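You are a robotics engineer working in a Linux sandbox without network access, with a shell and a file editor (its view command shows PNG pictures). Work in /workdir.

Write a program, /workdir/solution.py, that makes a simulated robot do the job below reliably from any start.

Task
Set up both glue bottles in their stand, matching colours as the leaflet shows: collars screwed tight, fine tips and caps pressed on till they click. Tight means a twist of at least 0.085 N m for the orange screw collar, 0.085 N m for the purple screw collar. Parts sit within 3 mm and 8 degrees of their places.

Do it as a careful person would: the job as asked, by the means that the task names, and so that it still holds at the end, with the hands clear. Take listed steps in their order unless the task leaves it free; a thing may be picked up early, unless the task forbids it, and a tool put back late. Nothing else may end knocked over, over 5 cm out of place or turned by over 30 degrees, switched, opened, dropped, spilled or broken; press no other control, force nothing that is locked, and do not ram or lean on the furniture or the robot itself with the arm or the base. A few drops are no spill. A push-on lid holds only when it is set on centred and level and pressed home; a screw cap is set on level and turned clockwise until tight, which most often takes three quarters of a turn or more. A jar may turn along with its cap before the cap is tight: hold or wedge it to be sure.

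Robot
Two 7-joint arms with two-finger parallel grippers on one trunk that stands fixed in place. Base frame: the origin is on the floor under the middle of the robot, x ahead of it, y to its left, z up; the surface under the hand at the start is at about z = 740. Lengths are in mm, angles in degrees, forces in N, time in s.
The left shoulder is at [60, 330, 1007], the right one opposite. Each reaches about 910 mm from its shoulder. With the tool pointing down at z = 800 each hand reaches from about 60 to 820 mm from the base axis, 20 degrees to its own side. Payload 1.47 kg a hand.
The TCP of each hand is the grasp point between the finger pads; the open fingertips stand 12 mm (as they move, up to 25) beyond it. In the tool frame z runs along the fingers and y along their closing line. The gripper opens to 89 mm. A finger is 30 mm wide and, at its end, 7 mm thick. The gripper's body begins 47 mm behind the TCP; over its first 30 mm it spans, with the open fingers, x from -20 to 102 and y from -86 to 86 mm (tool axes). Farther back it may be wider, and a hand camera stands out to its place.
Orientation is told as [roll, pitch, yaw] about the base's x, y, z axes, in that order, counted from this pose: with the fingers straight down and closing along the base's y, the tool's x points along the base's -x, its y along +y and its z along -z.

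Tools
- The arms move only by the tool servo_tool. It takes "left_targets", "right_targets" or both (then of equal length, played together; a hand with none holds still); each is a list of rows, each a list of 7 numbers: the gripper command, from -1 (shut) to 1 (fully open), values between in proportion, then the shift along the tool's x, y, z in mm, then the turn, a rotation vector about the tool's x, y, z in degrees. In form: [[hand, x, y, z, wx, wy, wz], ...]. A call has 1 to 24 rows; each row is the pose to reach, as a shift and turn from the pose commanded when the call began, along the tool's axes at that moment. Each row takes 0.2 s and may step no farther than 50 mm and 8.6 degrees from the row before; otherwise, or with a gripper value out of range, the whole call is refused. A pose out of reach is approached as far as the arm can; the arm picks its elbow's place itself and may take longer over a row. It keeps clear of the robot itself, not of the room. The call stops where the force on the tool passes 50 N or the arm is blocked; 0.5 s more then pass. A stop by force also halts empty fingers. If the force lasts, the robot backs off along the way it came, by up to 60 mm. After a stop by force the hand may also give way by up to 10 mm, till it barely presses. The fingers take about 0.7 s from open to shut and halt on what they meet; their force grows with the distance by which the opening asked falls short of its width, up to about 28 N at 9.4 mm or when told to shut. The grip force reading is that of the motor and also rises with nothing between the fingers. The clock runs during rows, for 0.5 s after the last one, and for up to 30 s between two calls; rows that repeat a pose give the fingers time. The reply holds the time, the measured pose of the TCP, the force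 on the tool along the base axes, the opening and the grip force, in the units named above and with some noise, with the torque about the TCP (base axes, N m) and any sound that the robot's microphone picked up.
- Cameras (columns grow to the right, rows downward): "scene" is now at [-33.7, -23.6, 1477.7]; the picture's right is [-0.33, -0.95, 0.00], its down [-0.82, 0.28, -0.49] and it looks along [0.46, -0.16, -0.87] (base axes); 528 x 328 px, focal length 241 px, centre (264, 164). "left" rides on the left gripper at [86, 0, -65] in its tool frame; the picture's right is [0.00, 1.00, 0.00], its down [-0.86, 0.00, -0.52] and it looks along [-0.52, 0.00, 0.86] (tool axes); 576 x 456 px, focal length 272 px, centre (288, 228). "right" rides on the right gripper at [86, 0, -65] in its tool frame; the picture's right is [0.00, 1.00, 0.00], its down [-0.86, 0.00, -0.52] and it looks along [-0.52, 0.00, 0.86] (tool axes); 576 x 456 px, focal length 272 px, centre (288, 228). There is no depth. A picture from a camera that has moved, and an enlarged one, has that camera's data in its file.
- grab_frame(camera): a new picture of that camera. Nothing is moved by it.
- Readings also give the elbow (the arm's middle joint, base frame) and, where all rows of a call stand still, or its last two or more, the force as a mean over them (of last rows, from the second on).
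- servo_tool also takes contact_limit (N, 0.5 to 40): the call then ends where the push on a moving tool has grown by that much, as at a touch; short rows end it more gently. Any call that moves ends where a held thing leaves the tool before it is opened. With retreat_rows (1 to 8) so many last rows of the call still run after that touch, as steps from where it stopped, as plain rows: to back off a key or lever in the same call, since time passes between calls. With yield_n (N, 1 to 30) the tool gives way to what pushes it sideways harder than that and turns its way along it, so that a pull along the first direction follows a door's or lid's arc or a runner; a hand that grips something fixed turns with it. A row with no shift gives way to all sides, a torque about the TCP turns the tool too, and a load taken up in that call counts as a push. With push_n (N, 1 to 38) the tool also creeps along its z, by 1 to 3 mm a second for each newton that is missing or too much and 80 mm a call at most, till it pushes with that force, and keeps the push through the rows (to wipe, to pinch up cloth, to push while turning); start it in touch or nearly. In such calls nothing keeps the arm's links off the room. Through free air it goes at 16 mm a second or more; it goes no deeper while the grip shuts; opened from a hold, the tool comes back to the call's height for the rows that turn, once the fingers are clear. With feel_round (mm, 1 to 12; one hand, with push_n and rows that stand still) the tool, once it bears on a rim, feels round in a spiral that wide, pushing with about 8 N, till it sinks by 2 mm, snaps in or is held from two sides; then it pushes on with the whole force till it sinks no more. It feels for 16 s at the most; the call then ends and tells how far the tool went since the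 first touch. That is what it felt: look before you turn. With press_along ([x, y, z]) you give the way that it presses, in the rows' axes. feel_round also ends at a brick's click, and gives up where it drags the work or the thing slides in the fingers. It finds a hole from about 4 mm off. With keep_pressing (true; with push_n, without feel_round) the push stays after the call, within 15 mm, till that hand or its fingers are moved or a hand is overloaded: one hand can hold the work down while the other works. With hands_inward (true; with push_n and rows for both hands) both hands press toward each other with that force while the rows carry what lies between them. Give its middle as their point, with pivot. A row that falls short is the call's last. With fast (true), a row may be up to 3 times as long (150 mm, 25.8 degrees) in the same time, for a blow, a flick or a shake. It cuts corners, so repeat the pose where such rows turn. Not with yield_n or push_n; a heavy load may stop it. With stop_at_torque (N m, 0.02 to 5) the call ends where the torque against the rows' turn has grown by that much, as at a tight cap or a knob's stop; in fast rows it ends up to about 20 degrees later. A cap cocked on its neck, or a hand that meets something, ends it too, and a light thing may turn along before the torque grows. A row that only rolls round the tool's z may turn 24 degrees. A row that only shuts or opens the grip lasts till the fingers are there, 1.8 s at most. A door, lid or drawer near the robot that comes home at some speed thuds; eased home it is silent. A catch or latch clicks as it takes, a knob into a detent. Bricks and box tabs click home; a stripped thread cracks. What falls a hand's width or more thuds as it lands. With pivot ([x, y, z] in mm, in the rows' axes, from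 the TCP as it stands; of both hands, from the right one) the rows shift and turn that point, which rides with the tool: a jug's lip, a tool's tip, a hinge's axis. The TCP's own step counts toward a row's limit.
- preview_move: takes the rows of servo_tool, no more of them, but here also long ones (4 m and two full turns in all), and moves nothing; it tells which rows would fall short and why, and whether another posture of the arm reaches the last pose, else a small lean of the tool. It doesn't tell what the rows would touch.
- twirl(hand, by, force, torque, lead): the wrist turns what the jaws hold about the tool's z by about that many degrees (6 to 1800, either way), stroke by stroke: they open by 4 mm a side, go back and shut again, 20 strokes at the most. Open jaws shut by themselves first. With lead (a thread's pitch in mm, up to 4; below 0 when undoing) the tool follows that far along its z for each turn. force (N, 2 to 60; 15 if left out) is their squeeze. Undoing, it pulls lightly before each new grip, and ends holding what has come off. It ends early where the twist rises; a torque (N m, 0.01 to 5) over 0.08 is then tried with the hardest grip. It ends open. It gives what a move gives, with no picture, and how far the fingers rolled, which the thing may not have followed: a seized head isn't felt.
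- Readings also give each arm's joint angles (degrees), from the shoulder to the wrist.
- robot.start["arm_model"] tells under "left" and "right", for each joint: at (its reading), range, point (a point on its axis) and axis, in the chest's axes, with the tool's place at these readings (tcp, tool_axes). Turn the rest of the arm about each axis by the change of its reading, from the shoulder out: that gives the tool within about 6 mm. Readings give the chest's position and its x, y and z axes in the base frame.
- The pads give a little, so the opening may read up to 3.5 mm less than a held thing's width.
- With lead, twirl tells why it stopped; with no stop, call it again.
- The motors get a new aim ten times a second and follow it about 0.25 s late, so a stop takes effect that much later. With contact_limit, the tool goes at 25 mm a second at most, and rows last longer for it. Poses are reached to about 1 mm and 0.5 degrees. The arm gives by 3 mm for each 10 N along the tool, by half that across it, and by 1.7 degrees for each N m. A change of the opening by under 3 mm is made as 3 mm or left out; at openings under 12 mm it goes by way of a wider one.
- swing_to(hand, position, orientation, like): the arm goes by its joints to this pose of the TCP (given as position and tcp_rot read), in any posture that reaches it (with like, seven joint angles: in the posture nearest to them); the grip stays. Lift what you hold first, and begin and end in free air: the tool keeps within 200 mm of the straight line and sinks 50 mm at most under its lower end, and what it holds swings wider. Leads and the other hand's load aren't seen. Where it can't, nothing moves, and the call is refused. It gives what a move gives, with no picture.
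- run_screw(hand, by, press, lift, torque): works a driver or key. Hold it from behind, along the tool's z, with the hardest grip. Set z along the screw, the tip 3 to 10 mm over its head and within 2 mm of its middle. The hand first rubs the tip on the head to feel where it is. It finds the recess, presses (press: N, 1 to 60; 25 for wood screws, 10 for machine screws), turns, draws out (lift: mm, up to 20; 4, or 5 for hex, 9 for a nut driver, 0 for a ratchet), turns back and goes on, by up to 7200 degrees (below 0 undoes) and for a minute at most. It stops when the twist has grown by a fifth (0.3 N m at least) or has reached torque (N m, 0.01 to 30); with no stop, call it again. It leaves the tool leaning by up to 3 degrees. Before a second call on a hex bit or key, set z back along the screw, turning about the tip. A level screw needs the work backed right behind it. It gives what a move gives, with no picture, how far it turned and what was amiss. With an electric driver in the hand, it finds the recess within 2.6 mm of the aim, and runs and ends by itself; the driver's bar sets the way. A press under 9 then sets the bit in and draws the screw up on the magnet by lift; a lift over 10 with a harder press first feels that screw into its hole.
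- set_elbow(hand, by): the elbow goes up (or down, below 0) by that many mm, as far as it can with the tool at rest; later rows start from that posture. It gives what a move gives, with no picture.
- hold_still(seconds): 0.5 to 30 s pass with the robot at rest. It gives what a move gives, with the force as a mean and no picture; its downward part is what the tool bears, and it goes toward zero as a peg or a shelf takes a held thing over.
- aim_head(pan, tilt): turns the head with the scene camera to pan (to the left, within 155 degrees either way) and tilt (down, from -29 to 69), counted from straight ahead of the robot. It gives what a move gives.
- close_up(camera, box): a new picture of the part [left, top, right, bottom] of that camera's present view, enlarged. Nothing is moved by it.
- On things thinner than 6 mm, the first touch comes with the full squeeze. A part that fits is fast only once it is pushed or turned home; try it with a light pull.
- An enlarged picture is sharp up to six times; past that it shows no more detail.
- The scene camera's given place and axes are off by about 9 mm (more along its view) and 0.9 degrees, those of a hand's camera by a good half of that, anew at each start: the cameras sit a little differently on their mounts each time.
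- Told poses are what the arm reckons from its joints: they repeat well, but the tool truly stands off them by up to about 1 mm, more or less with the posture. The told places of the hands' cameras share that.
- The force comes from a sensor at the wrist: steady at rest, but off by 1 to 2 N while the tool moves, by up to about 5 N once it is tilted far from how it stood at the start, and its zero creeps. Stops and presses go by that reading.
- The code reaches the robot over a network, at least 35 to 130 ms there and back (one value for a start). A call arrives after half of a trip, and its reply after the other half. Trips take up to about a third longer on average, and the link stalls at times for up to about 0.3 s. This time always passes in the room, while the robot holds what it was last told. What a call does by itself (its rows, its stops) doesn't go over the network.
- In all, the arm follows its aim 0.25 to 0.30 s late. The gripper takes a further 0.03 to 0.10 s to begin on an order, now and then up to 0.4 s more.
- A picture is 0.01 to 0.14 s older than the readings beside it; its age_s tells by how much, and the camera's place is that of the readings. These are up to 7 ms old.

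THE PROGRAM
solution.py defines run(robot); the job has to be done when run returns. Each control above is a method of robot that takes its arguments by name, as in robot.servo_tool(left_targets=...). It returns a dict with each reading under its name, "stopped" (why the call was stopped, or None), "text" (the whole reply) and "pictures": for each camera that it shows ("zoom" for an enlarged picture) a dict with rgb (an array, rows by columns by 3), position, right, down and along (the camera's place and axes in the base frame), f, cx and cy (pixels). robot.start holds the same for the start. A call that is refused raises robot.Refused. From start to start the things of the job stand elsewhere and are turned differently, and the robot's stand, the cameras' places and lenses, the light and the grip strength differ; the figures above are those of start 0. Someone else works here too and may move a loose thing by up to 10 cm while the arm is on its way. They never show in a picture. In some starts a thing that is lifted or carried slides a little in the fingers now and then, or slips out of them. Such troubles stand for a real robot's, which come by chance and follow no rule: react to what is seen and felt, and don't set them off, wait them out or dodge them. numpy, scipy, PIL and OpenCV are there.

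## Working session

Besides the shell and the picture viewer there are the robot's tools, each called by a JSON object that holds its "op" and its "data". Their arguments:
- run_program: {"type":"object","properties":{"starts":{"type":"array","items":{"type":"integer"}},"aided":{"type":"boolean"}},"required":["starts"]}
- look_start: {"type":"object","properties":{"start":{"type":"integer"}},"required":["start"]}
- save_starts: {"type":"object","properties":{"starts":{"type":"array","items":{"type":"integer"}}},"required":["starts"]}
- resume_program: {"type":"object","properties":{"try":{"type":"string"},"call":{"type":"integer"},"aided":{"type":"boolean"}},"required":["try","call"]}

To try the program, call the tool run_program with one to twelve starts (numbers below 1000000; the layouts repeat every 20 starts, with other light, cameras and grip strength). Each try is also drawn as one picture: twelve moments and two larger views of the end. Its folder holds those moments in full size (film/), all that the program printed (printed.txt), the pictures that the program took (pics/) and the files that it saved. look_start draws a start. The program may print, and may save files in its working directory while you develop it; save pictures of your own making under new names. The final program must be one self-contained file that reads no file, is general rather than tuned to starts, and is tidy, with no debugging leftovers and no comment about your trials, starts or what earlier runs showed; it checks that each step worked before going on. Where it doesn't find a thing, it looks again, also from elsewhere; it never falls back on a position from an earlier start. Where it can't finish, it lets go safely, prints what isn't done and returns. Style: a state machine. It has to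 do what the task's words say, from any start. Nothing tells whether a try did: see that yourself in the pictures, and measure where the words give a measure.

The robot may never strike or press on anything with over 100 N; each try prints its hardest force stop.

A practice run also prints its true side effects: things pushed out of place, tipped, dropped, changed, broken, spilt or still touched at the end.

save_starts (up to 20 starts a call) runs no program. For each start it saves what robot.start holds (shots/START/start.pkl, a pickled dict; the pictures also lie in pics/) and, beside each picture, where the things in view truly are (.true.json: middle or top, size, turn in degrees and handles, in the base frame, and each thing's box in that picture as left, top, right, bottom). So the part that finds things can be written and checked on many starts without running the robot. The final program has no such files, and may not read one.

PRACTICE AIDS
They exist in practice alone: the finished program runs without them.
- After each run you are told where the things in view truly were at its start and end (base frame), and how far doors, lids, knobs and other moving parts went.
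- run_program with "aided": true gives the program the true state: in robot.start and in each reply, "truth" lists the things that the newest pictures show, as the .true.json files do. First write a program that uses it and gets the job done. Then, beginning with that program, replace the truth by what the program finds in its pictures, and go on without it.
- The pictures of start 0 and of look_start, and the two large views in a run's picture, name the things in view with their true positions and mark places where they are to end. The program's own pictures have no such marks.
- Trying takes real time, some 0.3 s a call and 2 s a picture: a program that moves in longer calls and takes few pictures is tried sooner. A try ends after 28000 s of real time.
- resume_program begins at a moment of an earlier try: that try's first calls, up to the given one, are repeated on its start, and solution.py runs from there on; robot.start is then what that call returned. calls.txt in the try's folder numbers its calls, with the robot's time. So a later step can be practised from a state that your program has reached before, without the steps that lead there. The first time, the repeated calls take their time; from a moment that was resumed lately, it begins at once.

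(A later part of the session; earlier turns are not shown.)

```bash
cd /workdir; ls; ls src dev runs; cat src/a_base.py
```

```text
dev
lg.py
lg2.py
m.py
mont.py
pics
runs
shots
solution.py
src
start0
t1.py
t2.py
t3.py
tab.py
v
dev:
collect1.py
e1.py
e10.py
e11.py
e12.py
e2.py
e3.py
e4.py
e5.py
e6.py
e7.py
e8.py
e9.py
hook_common.py
x_bot.py
x_cal.py
x_core.py
x_geo.py

runs:
002_start1
003_start0
004_start0
005_start0
006_start0
007_start0
008_start0
009_start0
010_start0
011_start0
012_start0
013_start0
014_start0
015_start0
016_start0
017_start0
018_start0
019_start0
020_start0
021_start0
022_start0
023_start4
023_start5
024_start0
024_start21
024_start22
024_start23
024_start26
024_start27
024_start28
024_start29
024_start30
024_start31
024_start32
024_start33
025_start34
025_start35
025_start36
025_start37
025_start38
025_start39
025_start44
025_start45

src:
a_base.py
"""Set up two glue bottles: stand them in their sockets, screw the collars tight, press tips and caps on.

Lengths are in mm, angles in degrees, forces in N and torques in N m.  A part's frame has its origin in
the middle of its mouth (a bottle's: of its base) and its z along its axis, upward once it is fitted.
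"""
import itertools
from dataclasses import dataclass, field
from functools import cached_property, lru_cache

import cv2
import numpy as np
from scipy.optimize import least_squares
from scipy.spatial.transform import Rotation

UP = np.array([0.0, 0.0, 1.0])
COLOURS = ("orange", "purple")
KINDS = ("bottle", "collar", "tip", "cap")


class Trouble(Exception):
    """A step did not work; the state machine recovers and tries it again."""


# ---------------------------------------------------------------------------------------------- geometry

def turn(*vector):
    """The rotation matrix of a rotation vector."""
    return cv2.Rodrigues(np.radians(np.array(vector, float)))[0]


def turn_of(matrix):
    """The rotation vector of a rotation matrix."""
    return Rotation.from_matrix(matrix).as_rotvec(degrees=True)


def unit(vector):
    vector = np.asarray(vector, float)
    return vector / np.maximum(np.linalg.norm(vector, axis=-1, keepdims=True), 1e-9)


def wrap(angle, period=360.0):
    return (angle + period / 2) % period - period / 2


def heading(vector):
    return np.degrees(np.arctan2(vector[1], vector[0]))


def level(angle):
    """The level unit vector with this heading."""
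    return np.array([np.cos(np.radians(angle)), np.sin(np.radians(angle)), 0.0])


def angle_between(a, b):
    return np.degrees(np.arccos(np.clip(unit(a) @ unit(b), -1, 1)))


def axes(z, y):
    """A rotation matrix with this z axis and its y axis as near to y as can be."""
    z = unit(z)
    x = unit(np.cross(y, z))
    return np.column_stack([x, np.cross(z, x), z])


def tool_down(camera_heading, lean=0.0):
    """Fingers down, the camera toward this heading; a lean above 0 swings the fingers away from that side."""
    return axes(-UP, level(camera_heading - 90)) @ turn(0, -lean, 0)


@dataclass(frozen=True)
class Pose:
    p: np.ndarray
    R: np.ndarray

    def __call__(self, points):
        return np.asarray(points, float) @ self.R.T + self.p

    def __matmul__(self, other):
        return Pose(self(other.p), self.R @ other.R)

    @property
    def inverse(self):
        return Pose(-self.R.T @ self.p, self.R.T)

    @property
    def axis(self):
        return self.R[:, 2]

    @property
    def tilt(self):
        return angle_between(self.axis, UP)

    def moved(self, shift):
        return Pose(self.p + shift, self.R)

    def advanced(self, distance):
        return self.moved(distance * self.axis)

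    def turned(self, vector, about):
        rotation = turn(*vector)
        return Pose(about + rotation @ (self.p - about), rotation @ self.R)


class Boxes:
    """Boxes along the axes of one frame, each given as its lowest and its highest corner."""

    def __init__(self, corners):
        self.low, self.high = np.sort(np.array(corners, float), axis=1).transpose(1, 0, 2)

    def distance(self, points):
        points = points[:, None]
        outside = np.maximum(np.maximum(self.low - points, points - self.high), 0)
        return np.linalg.norm(outside, axis=2).min(axis=1)

    def cut(self, eye, points):
        """Which of the lines from the eye to these points pass through a box."""
        way = (points - eye)[:, None]
        way = np.where(abs(way) < 1e-9, 1e-9, way)
        a, b = (self.low - eye) / way, (self.high - eye) / way
        enter, leave = np.minimum(a, b).max(axis=2), np.maximum(a, b).min(axis=2)
        return ((enter < leave) & (enter < 1) & (leave > 0)).any(axis=1)

    @cached_property
    def points(self):
        shares = np.array(list(itertools.product((0, 0.25, 0.5, 0.75, 1), (0, 0.5, 1), (0, 0.5, 1))))
        return (self.low[:, None] + shares * (self.high - self.low)[:, None]).reshape(-1, 3)


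# ------------------------------------------------------------------------------------------ the grippers

TOOL_ZERO = np.diag([-1.0, 1.0, -1.0])
CAMERA = Pose(np.array([86.3, 0.0, -65.2]), axes([-0.5173, 0, 0.8558], [-0.8558, 0, -0.5173]))
CAMERA_DIP = 58.85
FULL_OPENING = 89.0
FINGER_HALF_WIDTH = 15.5
PAD_SETBACK = 1.5


def finger_reach(gap):
    """How far the fingertips stand beyond the TCP."""
    return float(np.interp(gap, [25, 40, 60, 89], [25, 24, 21, 12]))


@lru_cache(None)
def gripper_boxes(gap, fingers_only=False):
    inner, end, wide = gap / 2, finger_reach(gap), FINGER_HALF_WIDTH
    links = np.interp(gap, [0, 28, 56, 89], [52, 65, 77, 87])
    finger = [((-wide, inner, end - 47), (wide, inner + 7, end)),
              ((-10, inner + 7, end - 47), (10, inner + 14, end - 10))]
    body = [((-22, -52, -80), (22, 52, -47)), ((-56, -52, -190), (40, 52, -80))]
    if not fingers_only:
        finger += [((-14, inner, -80), (14, (inner + 14 + links) / 2, end - 42)),
                   ((-9, inner, -90), (9, links, end - 56))]
        body += [((40, -20, -125), (113, 20, -60)), ((-45, -45, -330), (45, 45, -190))]
    return Boxes(finger + [np.multiply(box, (1, -1, 1)) for box in finger] + body)


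class Arm:
    """The joints of one arm; it is always asked for the posture with the elbow straight up."""

    def __init__(self, model, chest):
        self.home = np.array(model["at"], float)
        self.limits = np.array(model["range"], float)
        self.points = chest(model["point"])
        self.axes = unit(np.array(model["axis"]) @ chest.R.T)
        self.tool = chest @ Pose(np.array(model["tcp"], float), np.array(model["tool_axes"], float).T)

    def forward(self, joints):
        """The tool's pose, and where each joint's axis lies."""
        p, R, points, directions = np.zeros(3), np.eye(3), [], []
        for point, axis, change in zip(self.points, self.axes, joints - self.home):
            points.append(p + R @ point)
            directions.append(R @ axis)
            R = R @ turn(*axis * change)
            p = points[-1] - R @ point
        return Pose(p, R) @ self.tool, np.array(points), np.array(directions)

    def stretch(self, point):
        return float(np.linalg.norm((point - self.points[0])[:2]))

    def solve(self, goal, margin=8.0):
        """Joint angles that reach the pose this far inside their limits, or None."""
        free = [0, 1, 3, 4, 5, 6]
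        joints = np.array([heading(goal.p - self.points[0]) * np.sign(self.axes[0, 2]), 0, 0, 115, 0, 65, 0.0])
        pose, _, directions = self.forward(joints)
        joints[6] = wrap(heading(goal.R[:, 1]) - heading(pose.R[:, 1])) * np.sign(directions[6, 2])
        for _ in range(40):
            pose, points, directions = self.forward(joints)
            error = np.r_[goal.p - pose.p, 200 * np.radians(turn_of(goal.R @ pose.R.T))]
            if np.linalg.norm(error) < 0.3:
                joints = wrap(joints)
                inside = (joints > self.limits[:, 0] + margin) & (joints < self.limits[:, 1] - margin)
                return joints if inside.all() and joints[3] > 28 and joints[5] > 10 else None
            jacobian = np.c_[np.cross(directions, pose.p - points), 200 * directions].T[:, free]
            step = np.degrees(np.linalg.solve(jacobian.T @ jacobian + 25 * np.eye(6), jacobian.T @ error))
            joints[free] += step * min(1, 20 / abs(step).max())
        return None


class Link:
    """Calls to the robot, and its latest readings."""

    def __init__(self, robot):
        self.robot = robot
        self.readings = dict(robot.start)

    def __call__(self, control, **arguments):
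        try:
            reply = getattr(self.robot, control)(**arguments)
        except self.robot.Refused as refusal:
            raise Trouble(f"{control} was refused: {refusal}") from refusal
        self.readings.update(reply)
        return reply


class Hand:
    """One arm with its gripper and camera.  Poses are in the frame that both hands share."""

    def __init__(self, link, name):
        start = link.readings
        chest = Pose(np.array(start["chest position"], float), np.array(start["chest axes"], float).T)
        self.link, self.name, self.side = link, name, 1 if name == "left" else -1
        self.arm = Arm(start["arm_model"][name], chest)
        self.mount = CAMERA
        self.offset = np.zeros(3)
        self.opening = self.gap
        self.other = None
        self.load = None
        self.hold = None

    def reading(self, name):
        return np.array(self.link.readings[f"{self.name}_{name}"], float)

    @property
    def pose(self):
        rotation = Rotation.from_euler("xyz", self.reading("tcp_rot"), degrees=True).as_matrix()
        return Pose(self.reading("position") - self.offset, rotation @ TOOL_ZERO)

    @property
    def gap(self):
        return float(self.reading("finger_gap"))

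    @property
    def joints(self):
        return self.reading("joint angles")

    def servo(self, rows, **options):
        """Run rows of shift and turn along the tool's axes."""
        command = float(np.clip(2 * self.opening / FULL_OPENING - 1, -1, 1))
        targets = [[command, *map(float, row)] for row in rows]
        return self.link("servo_tool", **{f"{self.name}_targets": targets}, **options)

    def grip(self, opening):
        self.opening = opening
        return self.servo([np.zeros(6)])

    def step_to(self, goal):
        """The row that leads from the present pose to the goal."""
        relative = self.pose.inverse @ goal
        return np.r_[relative.p, turn_of(relative.R)]

    def line(self, goal, pace=35.0, **options):
        """Go straight to the goal by at most pace a row; tells whether something stopped the move."""
        while True:
            way = self.step_to(goal)
            count = int(max(np.ceil(np.linalg.norm(way[:3]) / pace), np.ceil(np.linalg.norm(way[3:]) / 8), 1))
            reply = self.servo([way * (i + 1) / count for i in range(min(count, 24))], **options)
            if reply["stopped"] or count <= 24:
                return bool(reply["stopped"])
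            if np.linalg.norm(self.step_to(goal)) > 0.95 * np.linalg.norm(way):
                raise Trouble(f"the {self.name} arm does not get on")

    def settle(self, goal, within=0.4):
        """Land exactly on the goal: a small hop gets the joints over their friction."""
        for _ in range(4):
            way = self.step_to(goal)
            if np.linalg.norm(way[:2]) < within and abs(way[2]) < 2 * within and np.linalg.norm(way[3:]) < 0.8:
                break
            self.servo([way - [0, 0, 3, 0, 0, 0], way])

    def swing(self, goal, joints):
        orientation = Rotation.from_matrix(goal.R @ TOOL_ZERO).as_euler("xyz", degrees=True)
        return self.link("swing_to", hand=self.name, position=(goal.p + self.offset).tolist(),
                         orientation=orientation.tolist(), like=joints.tolist())
```

```bash
cd /workdir; cat dev/hook_common.py dev/collect1.py; cat lg2.py; cat tab.py
```

```text
# ---- dev only
import pickle, time
np.set_printoptions(precision=2,suppress=True,linewidth=220)
def aim(point,az,el,dist):
    R=tool_down(az,CAMERA_DIP-el); cam=Pose(np.zeros(3),R)@CAMERA
    return Pose(np.asarray(point,float)-dist*cam.axis-cam.p,R)
def run(robot):
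    L=Link(robot); H={n:Hand(L,n) for n in('left','right')}; log=[]; truth={}
    def shot(h,tag,P=None,rad=None):
        if P is None: r=L('grab_frame',camera=h.name); pic=r['pictures'][h.name]
        else:
            v=(h.pose@CAMERA).inverse(P); u=271.6*v[:2]/v[2]+[288,228]; q=max(271.6*rad/v[2],38)
            box=np.clip([u[0]-q*576/456,u[1]-q,u[0]+q*576/456,u[1]+q],0,[576,456,576,456])
            r=L('close_up',camera=h.name,box=[int(round(b)) for b in box]); pic=r['pictures']['zoom']
        for t in r['truth']: truth[t['name']]=t
        pic=dict(pic); pic['rgb']=cv2.imencode('.png',pic['rgb'])[1]
        log.append(dict(tag=tag,cam=h.name,pic=pic,readings={k:v for k,v in L.readings.items() if k.startswith(('left_','right_'))},truth=r['truth']))
    def go(h,goal):
        q=h.arm.solve(goal)
        if q is None: print('no ik',h.name,goal.p); return False
        try: h.swing(goal,q)
        except Trouble as e: print(e,h.name,h.pose.p,goal.p,h.joints,q); return False
        return True
    park=lambda h:go(h,Pose(np.array([330,470.*h.side,1020]),tool_down(0)))
    try:
        for h in H.values(): h.grip(0)
        for h in sorted(H.values(),key=lambda h:-h.side*h.pose.p[1]): park(h)
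        for h in H.values():
            for hd in (0,-90,90,180)[::1]:
                if go(h,Pose(np.array([440,200.*h.side,1050]),tool_down(hd*h.side))): shot(h,'survey')
            park(h)
        S=np.array(truth['glue bottle stand']['centre'])+[0,0,14.]
        for h in H.values():
            for az,el,d in [(0,65,230),(90,35,260),(90,85,230),(-90,55,200),(-170,50,230)]:
                if go(h,aim(S,az*h.side,el,d)): shot(h,'stand',S,75)
            for dy in(0,120):
                if go(h,Pose(np.array([S[0]-40,S[1]+dy*h.side,1000]),tool_down(0,-65))): shot(h,'leaflet')
            for n,t in list(truth.items()):
                c=np.array(t['centre'])
                if n.split()[0] in COLOURS and 'foam' not in n and (c[1]>0)==(h.side>0):
                    d=260 if 'bottle' in n else 230
                    for az in(20,110):
                        g=aim(c,az*h.side+(0 if 'bottle' not in n else 70*h.side),CAMERA_DIP,d)
                        if az==20: go(h,Pose(np.r_[g.p[:2],980],g.R))
                        if go(h,g): shot(h,n,c,60 if 'bottle' in n else 36)
                    h.line(h.pose.moved(UP*(980-h.pose.p[2])))
            park(h)
    finally:
        pickle.dump(dict(log=log,truth=truth,start={k:v for k,v in robot.start.items() if k!='pictures'}),open('log.pkl','wb'))
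import pickle,cv2,numpy as np,sys
L=pickle.load(open(f'runs/{sys.argv[1]}/log.pkl','rb'))['log']
if len(sys.argv)>2: L=eval(sys.argv[2])
n=int(sys.argv[3]) if len(sys.argv)>3 else 4
ims=[np.ascontiguousarray(cv2.imdecode(e['pic']['rgb'],1)[...,::-1]) for e in L]
for i,e in zip(ims,L): cv2.putText(i,f"{e['tag']} {e['cam']}",(5,15),0,.5,(0,255,0),1)
ims=[cv2.resize(i,(576,456)) for i in ims]
while len(ims)%n: ims.append(ims[0]*0)
im=np.vstack([np.hstack(ims[i:i+n]) for i in range(0,len(ims),n)])
s=min(1,2000/im.shape[1]); cv2.imwrite('v/a.png',cv2.resize(im,None,fx=s,fy=s,interpolation=cv2.INTER_AREA))
import json,pickle
for s in range(20):
    th={}
    for c in ['scene','left','right']:
        for t in json.load(open(f'shots/{s}/pics/000_{c}.true.json'))['things']:
            th[t['name']]=t
    d=pickle.load(open(f'shots/{s}/start.pkl','rb'))
    print('==',s,d['left_position'],d['right_position'],d['head pan, tilt'],d['chest position'], d['pictures']['left']['f'],d['pictures']['right']['f'],d['pictures']['scene']['f'])
    for n in sorted(th):
        if 'foam' in n: continue
        t=th[n]
        print('  ',n,t['centre'],t['yaw'],t['tilt'],t['foot_top_z'], t['size'] if s==0 or 'glue' not in n and 'orange' not in n and 'purple' not in n else '', {k:v for k,v in t.items() if k not in('name','centre','yaw','tilt','foot_top_z','size','box')} or '')
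```

```bash
cd /workdir; cat dev/x_core.py dev/x_cal.py dev/x_geo.py
```

```text
import numpy as np, cv2, pickle
from scipy.spatial.transform import Rotation as Ro
np.set_printoptions(precision=2,suppress=True,linewidth=200)
R0=np.diag([-1.,1,-1])
def rot(v): return Ro.from_rotvec(np.asarray(v,float),degrees=True).as_matrix()
def rv(R): return Ro.from_matrix(R).as_rotvec(degrees=True)
def down(yaw,tilt=0): return rot([0,0,yaw])@R0@rot([0,tilt,0])
class Rig:
    def __init__(s,robot):
        s.r=robot; s.last=dict(robot.start); s.g={'left':1.,'right':1.}; s.n=0; s.log=[]
    def call(s,name,**k):
        r=getattr(s.r,name)(**k); s.n+=1
        s.last.update({a:b for a,b in r.items() if a not in('pictures',)})
        s.reply=r
        return r
    def pose(s,h):
        return np.array(s.last[h+'_position'],float), Ro.from_euler('xyz',s.last[h+'_tcp_rot'],degrees=True).as_matrix()@R0
    def show(s,h,tag=''):
        L=s.last
        extra=[l for l in s.reply['text'].split('\n') if not l.startswith(('time','left','right','chest','head'))]
        print(s.n,tag,h,'t',L['time'],L[h+'_position'],L[h+'_tcp_rot'],'F',L[h+'_ft_force'],'T',L[h+'_torque'],'gap',L[h+'_finger_gap'],'gf',L[h+'_gripper_force'],'q',L[h+'_joint angles'],s.reply['stopped'],extra)
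    def grip(s,h,gap,rows=1):
        s.g[h]=float(np.clip(gap/44.5-1,-1,1))
        return s.call('servo_tool',**{h+'_targets':[[s.g[h],0,0,0,0,0,0]]*rows})
    def move(s,h,p=None,R=None,step=40,astep=8,turn=None,**k):
        for it in range(6):
            p0,Rc=s.pose(h)
            if p is None: p=p0
            if R is None: R=Rc
            d=Rc.T@(np.asarray(p,float)-p0); w=rv(Rc.T@R)
            n=int(max(1,np.ceil(np.linalg.norm(d)/step),np.ceil(np.linalg.norm(w)/astep)))
            rows=[[s.g[h],*(d*(i+1)/n),*(w*(i+1)/n)] for i in range(min(n,24))]
            r=s.call('servo_tool',**{h+'_targets':np.array(rows).tolist()},**k)
            if n<=24 or r['stopped']: return r
    def exact(s,h,p,R=None):
        if R is None: R=s.pose(h)[1]
        s.move(h,p,R)
        for i in range(5):
            p0,Rc=s.pose(h); d=Rc.T@(p-p0); w=rv(Rc.T@R)
            if np.linalg.norm(d[:2])<.35 and abs(d[2])<.6: break
            s.call('servo_tool',**{h+'_targets':np.array([[s.g[h],*(d-[0,0,3]),*w],[s.g[h],*d,*w]]).tolist()})
    def swing(s,h,p,R,like=None):
        k=dict(like=list(like)) if like is not None else {}
        return s.call('swing_to',hand=h,position=[float(x) for x in p],orientation=Ro.from_matrix(R@R0.T).as_euler('xyz',degrees=True).tolist(),**k)
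    def shot(s,h,P=None,rad=None,tag='',box=None):
        if P is not None:
            p,R=s.pose(h)
            c=p+R@[86,0,-65]; A=R@np.array([[0,1,0],[-.856,0,-.517],[-.517,0,.856]]).T
            v=A.T@(np.asarray(P,float)-c); u=271.6*v[:2]/v[2]+[288,228]; r=max(271.6*rad/v[2],38)
            box=[u[0]-r*576/456,u[1]-r,u[0]+r*576/456,u[1]+r]
            box=np.clip(box,0,[576,456,576,456])
        if box is None: r=s.call('grab_frame',camera=h); pic=r['pictures'][h]
        else: r=s.call('close_up',camera=h,box=[int(round(b)) for b in box]); pic=r['pictures']['zoom']
        s.log.append(dict(n=s.n,tag=tag,cam=h,pic=pic,left=s.pose('left'),right=s.pose('right'),gap={k:s.last[k+'_finger_gap'] for k in s.g},truth=r.get('truth')))
        return pic
    def save(s): pickle.dump(s.log,open('log.pkl','wb'))
def tool_for_cam(P,R,dist,off=0):
    """TCP position so that the camera's axis passes through P at dist."""
    ax=R@rot([0,off,0])@[-.517,0,.856]
    return np.asarray(P,float)-dist*ax-R@[86,0,-65]
import sys,pickle; sys.path.insert(0,'dev')
from x_core import *
from scipy.optimize import least_squares
M0=np.array([[0,1,0],[-.8558,0,-.5173],[-.5173,0,.8558]]).T
def rrect(a,b,r,n=64):
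    t=(np.arange(n)+.5)/n*2*np.pi
    pts=[];nr=[]
    for sx,sy,a0 in [(1,1,0),(-1,1,90),(-1,-1,180),(1,-1,270)]:
        for t in np.radians(a0+np.linspace(10,80,6)):
            pts.append([sx*(a-r)+r*np.cos(t),sy*(b-r)+r*np.sin(t)]); nr.append([np.cos(t),np.sin(t)])
    for s in(1,-1):
        for t in np.linspace(-1,1,5): pts.append([t*(a-r),s*b]); nr.append([0,s])
        for t in np.linspace(-1,1,10): pts.append([s*a,t*(b-r)]); nr.append([s,0])
    return np.array(pts),np.array(nr,float)
def cam(e,m,src):
    c=e['pic']; A=np.array([c['right'],c['down'],c['along']]).T
    R=A@M0.T
    pos=c['position'] if src==0 else e[e['cam']][0]+R@[86.3,0,-65.2]
    return pos+R@m[:3], R@rot(m[3:6])@M0
def proj(e,C,P,k=(0,0)):
    c=e['pic']; v=(P-C[0])@C[1]; x=v[:,:2]/v[:,2:]
    x=x*(1+k[0]+k[1]*(x**2).sum(1,keepdims=True))
    return c['f']*x+[c['cx'],c['cy']]
def search(img,uv,n,L,signed):
    t=np.arange(-L,L+1.)
    tg=n[:,::-1]*[1,-1]
    prof=0
    for o in(-1.5,0,1.5):
        q=(uv+o*tg)[:,None]+t[None,:,None]*n[:,None]-.5
        prof=prof+cv2.remap(img,q[...,0].astype('f4'),q[...,1].astype('f4'),cv2.INTER_LINEAR,borderMode=cv2.BORDER_REPLICATE)
    g=(prof[:,:-2]-prof[:,2:])/6
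    if not signed: g=np.linalg.norm(g,axis=2)
    i=np.clip(g.argmax(1),1,g.shape[1]-2); r=np.arange(len(i))
    a,b,c=g[r,i-1],g[r,i],g[r,i+1]
    d=t[1:-1][i]+np.clip(.5*(a-c)/np.minimum(a-2*b+c,-1e-9),-1,1)
    ok=(uv[:,0]>4)&(uv[:,0]<572)&(uv[:,1]>4)&(uv[:,1]<452)
    return d,b,ok
def tint(rgb,col):
    x=cv2.GaussianBlur(rgb.astype('f4'),(0,0),1)+12
    return np.log(x[...,0 if col=='orange' else 2]/x[...,1])
if __name__=='__main__':
  L=[e for e in pickle.load(open('runs/004_start0/log.pkl','rb')) if e['tag']=='stand']
  for h in['left','right']:
   for src in (0,1):
    E=[e for e in L if e['cam']==h]
    x=np.r_[np.zeros(6),430,-70,777,0, 35,18,26.5,14, 0,0]
    def model(x):
        p,n=rrect(x[11],x[12],x[13]); R=rot([0,0,x[9]])
        f=lambda p,s:np.c_[p+[0,s*x[10]],np.zeros(len(p))]@R.T+x[6:9]
        return [(f(p,s),f(p+n*.1,s),f(p+n[:,::-1]*[1,-1]*.1,s)) for s in(1,-1)]
    for it,Lr in enumerate([30,25,20,12,8,5,4,3,3]):
        obs=[]
        for e in E:
            C=cam(e,x,src)
            for k,(P,Pn,Pt) in enumerate(model(x)):
                uv=proj(e,C,P,x[14:]); tg=proj(e,C,Pt,x[14:])-uv; n=tg[:,::-1]*[1,-1]; n/=np.linalg.norm(n,axis=1)[:,None]
                n*=np.sign(((proj(e,C,Pn,x[14:])-uv)*n).sum(1))[:,None]
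                if it<6: d,b,ok=search(tint(e['pic']['rgb'],['orange','purple'][k]),uv,n,Lr,True)
                else: d,b,ok=search(e['pic']['rgb'].astype('f4'),uv,n,Lr,False)
                obs.append((e,k,uv+d[:,None]*n,n,ok))
        free=np.arange(9) if it<3 else np.arange(14) if it<7 else np.arange(16)
        def res(y):
            z=x.copy(); z[free]=y; m=model(z)
            return np.concatenate([(((proj(e,cam(e,z,src),m[k][0],z[14:])-q)*n).sum(1))[ok] for e,k,q,n,ok in obs])
        s=least_squares(res,x[free],loss='soft_l1',f_scale=Lr/6,x_scale='jac'); x[free]=s.x
    print(h,src,np.round(x[:14],2),x[14:]*100,'med',np.median(abs(s.fun)),'rms',s.fun.std())
import sys,pickle; sys.path.insert(0,'dev')
from x_cal import *
MOUNT={'left':np.array([-3.85,-6.29,11.57,-.17,.43,-.19]),'right':np.array([2.71,-1.43,-.19,-.03,.46,-.2])}
TH=np.arange(48)/48*2*np.pi
def lathe(prof): return np.concatenate([np.c_[r*np.cos(TH),r*np.sin(TH),np.full(48,z)] for z,r in prof])
def frame(a):
    a=a/np.linalg.norm(a); x=np.cross([.3,.5,.81],a); x/=np.linalg.norm(x); return np.c_[x,np.cross(a,x),a]
def outline(e,C,pieces,p,R,sp=6):
    H=[]
    for k,pc in enumerate(pieces):
        uv=proj(e,C,pc@R.T+p); i=cv2.convexHull(uv.astype('f4'),returnPoints=False)[:,0]; H.append((i,uv[i]))
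    out=[]
    for k,(i,uv) in enumerate(H):
        d=np.roll(uv,-1,0)-uv; l=np.linalg.norm(d,axis=1); cs=np.r_[0,np.cumsum(l)]
        s=np.arange(sp/2,cs[-1],sp); j=np.searchsorted(cs,s)-1; w=(s-cs[j])/l[j]
        q=uv[j]+w[:,None]*d[j]; n=d[j][:,::-1]*[1,-1]/l[j][:,None]; ok=np.ones(len(q),bool)
        for m,(_,o) in enumerate(H):
            if m!=k: ok&=np.array([cv2.pointPolygonTest(o.astype('f4'),tuple(map(float,t)),True)<-2 for t in q+2*n*0])
        out.append((k,i[j][ok],i[(j+1)%len(i)][ok],w[ok],q[ok],n[ok]))
    return out
def fit(E,build,dims,p,a,col,name):
    x=np.r_[p,0,0,dims]; R0_=frame(np.array(a,float))
    for it,Lr in enumerate([40,30,20,12,8,6,5,4,4,3,3,3]):
        obs=[]
        for e in E:
            C=cam(e,MOUNT[e['cam']],1)
            for k,i,j,w,q,n in outline(e,C,build(x[5:]),x[:3],R0_@rot([x[3],x[4],0])):
                if len(q)==0: continue
                if it<7: d,b,ok=search(tint(e['pic']['rgb'],col),q,n,Lr,True)
                else: d,b,ok=search(e['pic']['rgb'].astype('f4'),q,n,Lr,False)
                obs.append((e,C,k,i,j,w,q+d[:,None]*n,n,ok))
        free=np.arange(5) if it<4 else np.arange(len(x))
        def res(y):
            z=x.copy(); z[free]=y; pcs=build(z[5:]); R=R0_@rot([z[3],z[4],0])
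            return np.concatenate([(((proj(e,C,(pcs[k][i]*(1-w[:,None])+pcs[k][j]*w[:,None])@R.T+z[:3])-q)*n).sum(1))[ok] for e,C,k,i,j,w,q,n,ok in obs]+[(z[5:]-dims)*.3])
        s=least_squares(res,x[free],loss='soft_l1',f_scale=Lr/6,x_scale='jac'); x[free]=s.x
    print(name,x[:3],(R0_@rot([x[3],x[4],0]))[:,2],x[5:],'med',np.median(abs(s.fun)))
    ims=[]
    for e in E:
        im=e['pic']['rgb'][...,::-1].copy()
        for o in outline(e,cam(e,MOUNT[e['cam']],1),build(x[5:]),x[:3],R0_@rot([x[3],x[4],0])):
            for q in o[4]: cv2.circle(im,tuple(int(t) for t in q),1,(0,255,0),-1)
        ims.append(im)
    return np.hstack(ims)
if __name__=='__main__':
    L=pickle.load(open('runs/004_start0/log.pkl','rb'))
    S=lambda t,h:[e for e in L if e['tag']==t and e['cam']==h]
    tip=lambda d:[lathe([(0,d[0]),(d[1]-.5,d[0]),(d[1],d[0]-.5)]),lathe([(5,d[2]),(d[3],d[2]),(d[4],d[5])])]
    cap=lambda d:[lathe([(0,d[0]),(d[1],d[0]),(d[1]+d[6],d[2])]),lathe([(5,d[2]),(d[3],d[2]),(d[4],d[5])])]
    col=lambda d:[lathe([(0,d[0]),(d[1],d[0]),(d[1]+1,d[0]-1)]),lathe([(5,3.3),(23,3.3),(24,2.5)])]
    a=np.array([np.cos(np.radians(-22)),np.sin(np.radians(-22)),0])
    A=fit(S('tip','left'),tip,[7,10,4.7,17,21,2],np.array([418,109,756])-18.5*a,a,'orange','tip')
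    a=np.array([np.cos(np.radians(104)),np.sin(np.radians(104)),0])
    B=fit(S('cap','right'),cap,[7.5,12,7,31,33,5.8,1],np.array([393,-405,747])-16.5*a,a,'orange','cap')
    C=fit(S('collar','left'),col,[12.4,14],np.array([292,-2,749.]),[0,0,1],'orange','collar')
    cv2.imwrite('v/a.png',cv2.resize(np.vstack([A,B,C]),None,fx=.7,fy=.7))
```

```bash
cd /workdir; python3 lg2.py 024_start0 "[e for e in L if e['tag'] in ('survey',)]" 4; cat dev/x_bot.py; cat dev/e12.py
```

```text
import sys,pickle; sys.path.insert(0,'dev')
from x_geo import *
L=pickle.load(open('runs/004_start0/log.pkl','rb'))
E=[e for e in L if e['tag']=='bottle']
T=np.arange(96)/96*2*np.pi
def sup(a,b,n,z):
    r=(abs(np.cos(T)/a)**n+abs(np.sin(T)/b)**n)**(-1/n)
    return np.c_[r*np.cos(T),r*np.sin(T),np.full(len(T),z)]
def curves(x):
    R=rot([0,0,x[3]]); a,b,n,z0,z1,rn,zn,ri=x[4:]
    return [c@R.T+[x[0],x[1],749.8] for c in[sup(a,b,n,z0),sup(a,b,n,z1),sup(rn,rn,2,zn),sup(ri,ri,2,zn)]]
x=np.array([464.6,-249,0,-125,21,12.5,2.7,4,50,8,77,6.5]); x0=x.copy()
for it,Lr in enumerate([14,12,10,8,6,5,4,4,3,3]):
    obs=[]
    for e in E:
        C=cam(e,MOUNT['right'],1)
        for k,P in enumerate(curves(x)):
            tg3=np.roll(P,-1,0)-np.roll(P,1,0); n3=np.cross(tg3,[0,0,1]); n3/=np.linalg.norm(n3,axis=1)[:,None]
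            v=C[0]-P; v/=np.linalg.norm(v,axis=1)[:,None]
            vis=(n3*v).sum(1)>.08 if k<2 else np.ones(len(P),bool)
            if not vis.any(): continue
            uv=proj(e,C,P); tg=np.roll(uv,-1,0)-np.roll(uv,1,0); n=tg[:,::-1]*[1,-1]; n/=np.linalg.norm(n,axis=1)[:,None]
            if k<2:
                n*=np.sign(((proj(e,C,P+[0,0,2*k-1])-uv)*n).sum(1))[:,None]
                d,b,ok=search(tint(e['pic']['rgb'],'orange'),uv,n,Lr,True)
            else: d,b,ok=search(cv2.GaussianBlur(e['pic']['rgb'].astype('f4'),(0,0),1),uv,n,min(Lr,4),False)
            obs.append((e,C,k,uv+d[:,None]*n,n,ok&vis))
    def res(z):
        c=curves(z)
        return np.concatenate([(((proj(e,C,c[k])-q)*n).sum(1))[ok] for e,C,k,q,n,ok in obs]+[(z-x0)*.1])
    s=least_squares(res,x,loss='soft_l1',f_scale=Lr/8,x_scale='jac'); x=s.x
print(x,np.median(abs(s.fun)))
ims=[]
for e in E:
    im=cv2.resize(e['pic']['rgb'][...,::-1],None,fx=2,fy=2)
    for P in curves(x):
        for q in proj(e,cam(e,MOUNT['right'],1),P)[::2]: cv2.circle(im,tuple(int(2*t) for t in q),1,(255,0,0),-1)
    ims.append(im[180:800,330:830])
cv2.imwrite('v/a.png',np.hstack(ims))
def run(robot):
    g=Rig(robot)
    try: go(g)
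    finally: g.save()
def go(g):
    # look at the left gripper with the right camera
    g.move('left',[400,100,900],down(0,0))
    T=np.array([400,100,980.])
    R=down(90,-59); g.swing('right',tool_for_cam(T,R,420),R); g.show('right')
    g.shot('right',T,170,tag='side')
    g.move('left',[400,100,900],down(-90,0))
    for gap in (89,56,40,28,0):
        g.grip('left',gap); g.show('left'); g.shot('right',T,170,tag='front%d'%gap)
```

View /workdir/v/a.png

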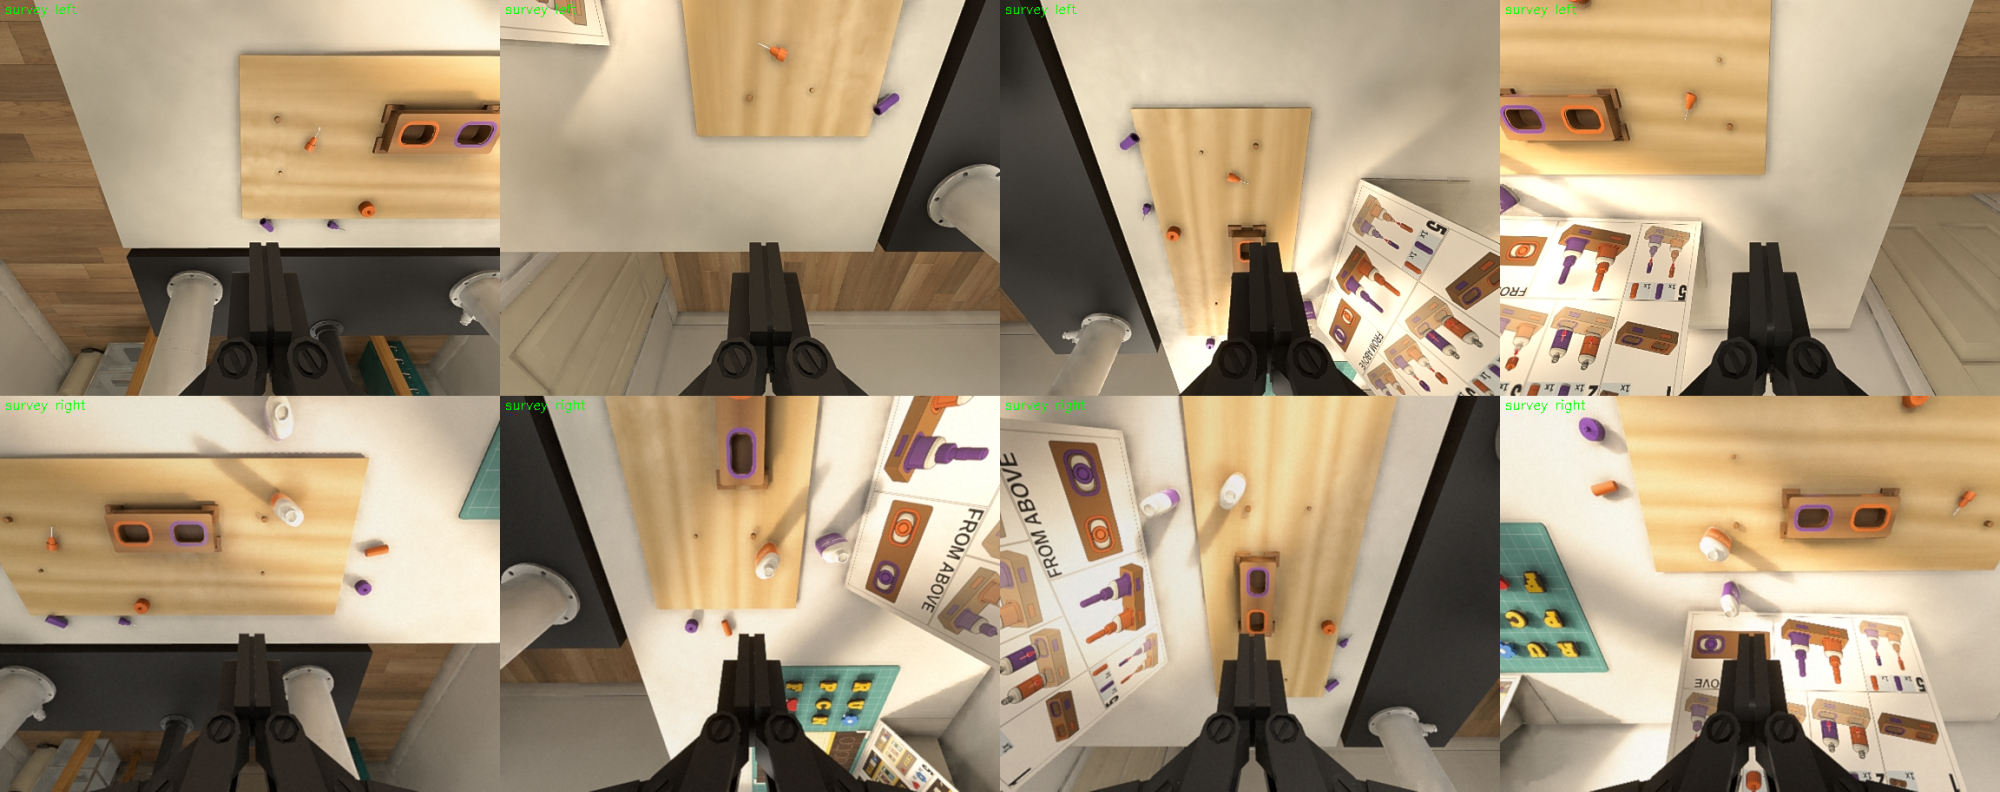

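```bash
cd /workdir; python3 lg2.py 023_start4 "[e for e in L if e['tag'] not in ('survey',)]" 6; cp v/a.png v/b.png; python3 lg2.py 023_start4 "[e for e in L if e['tag'] in ('survey',)]" 4
```

```text
(no output)
```

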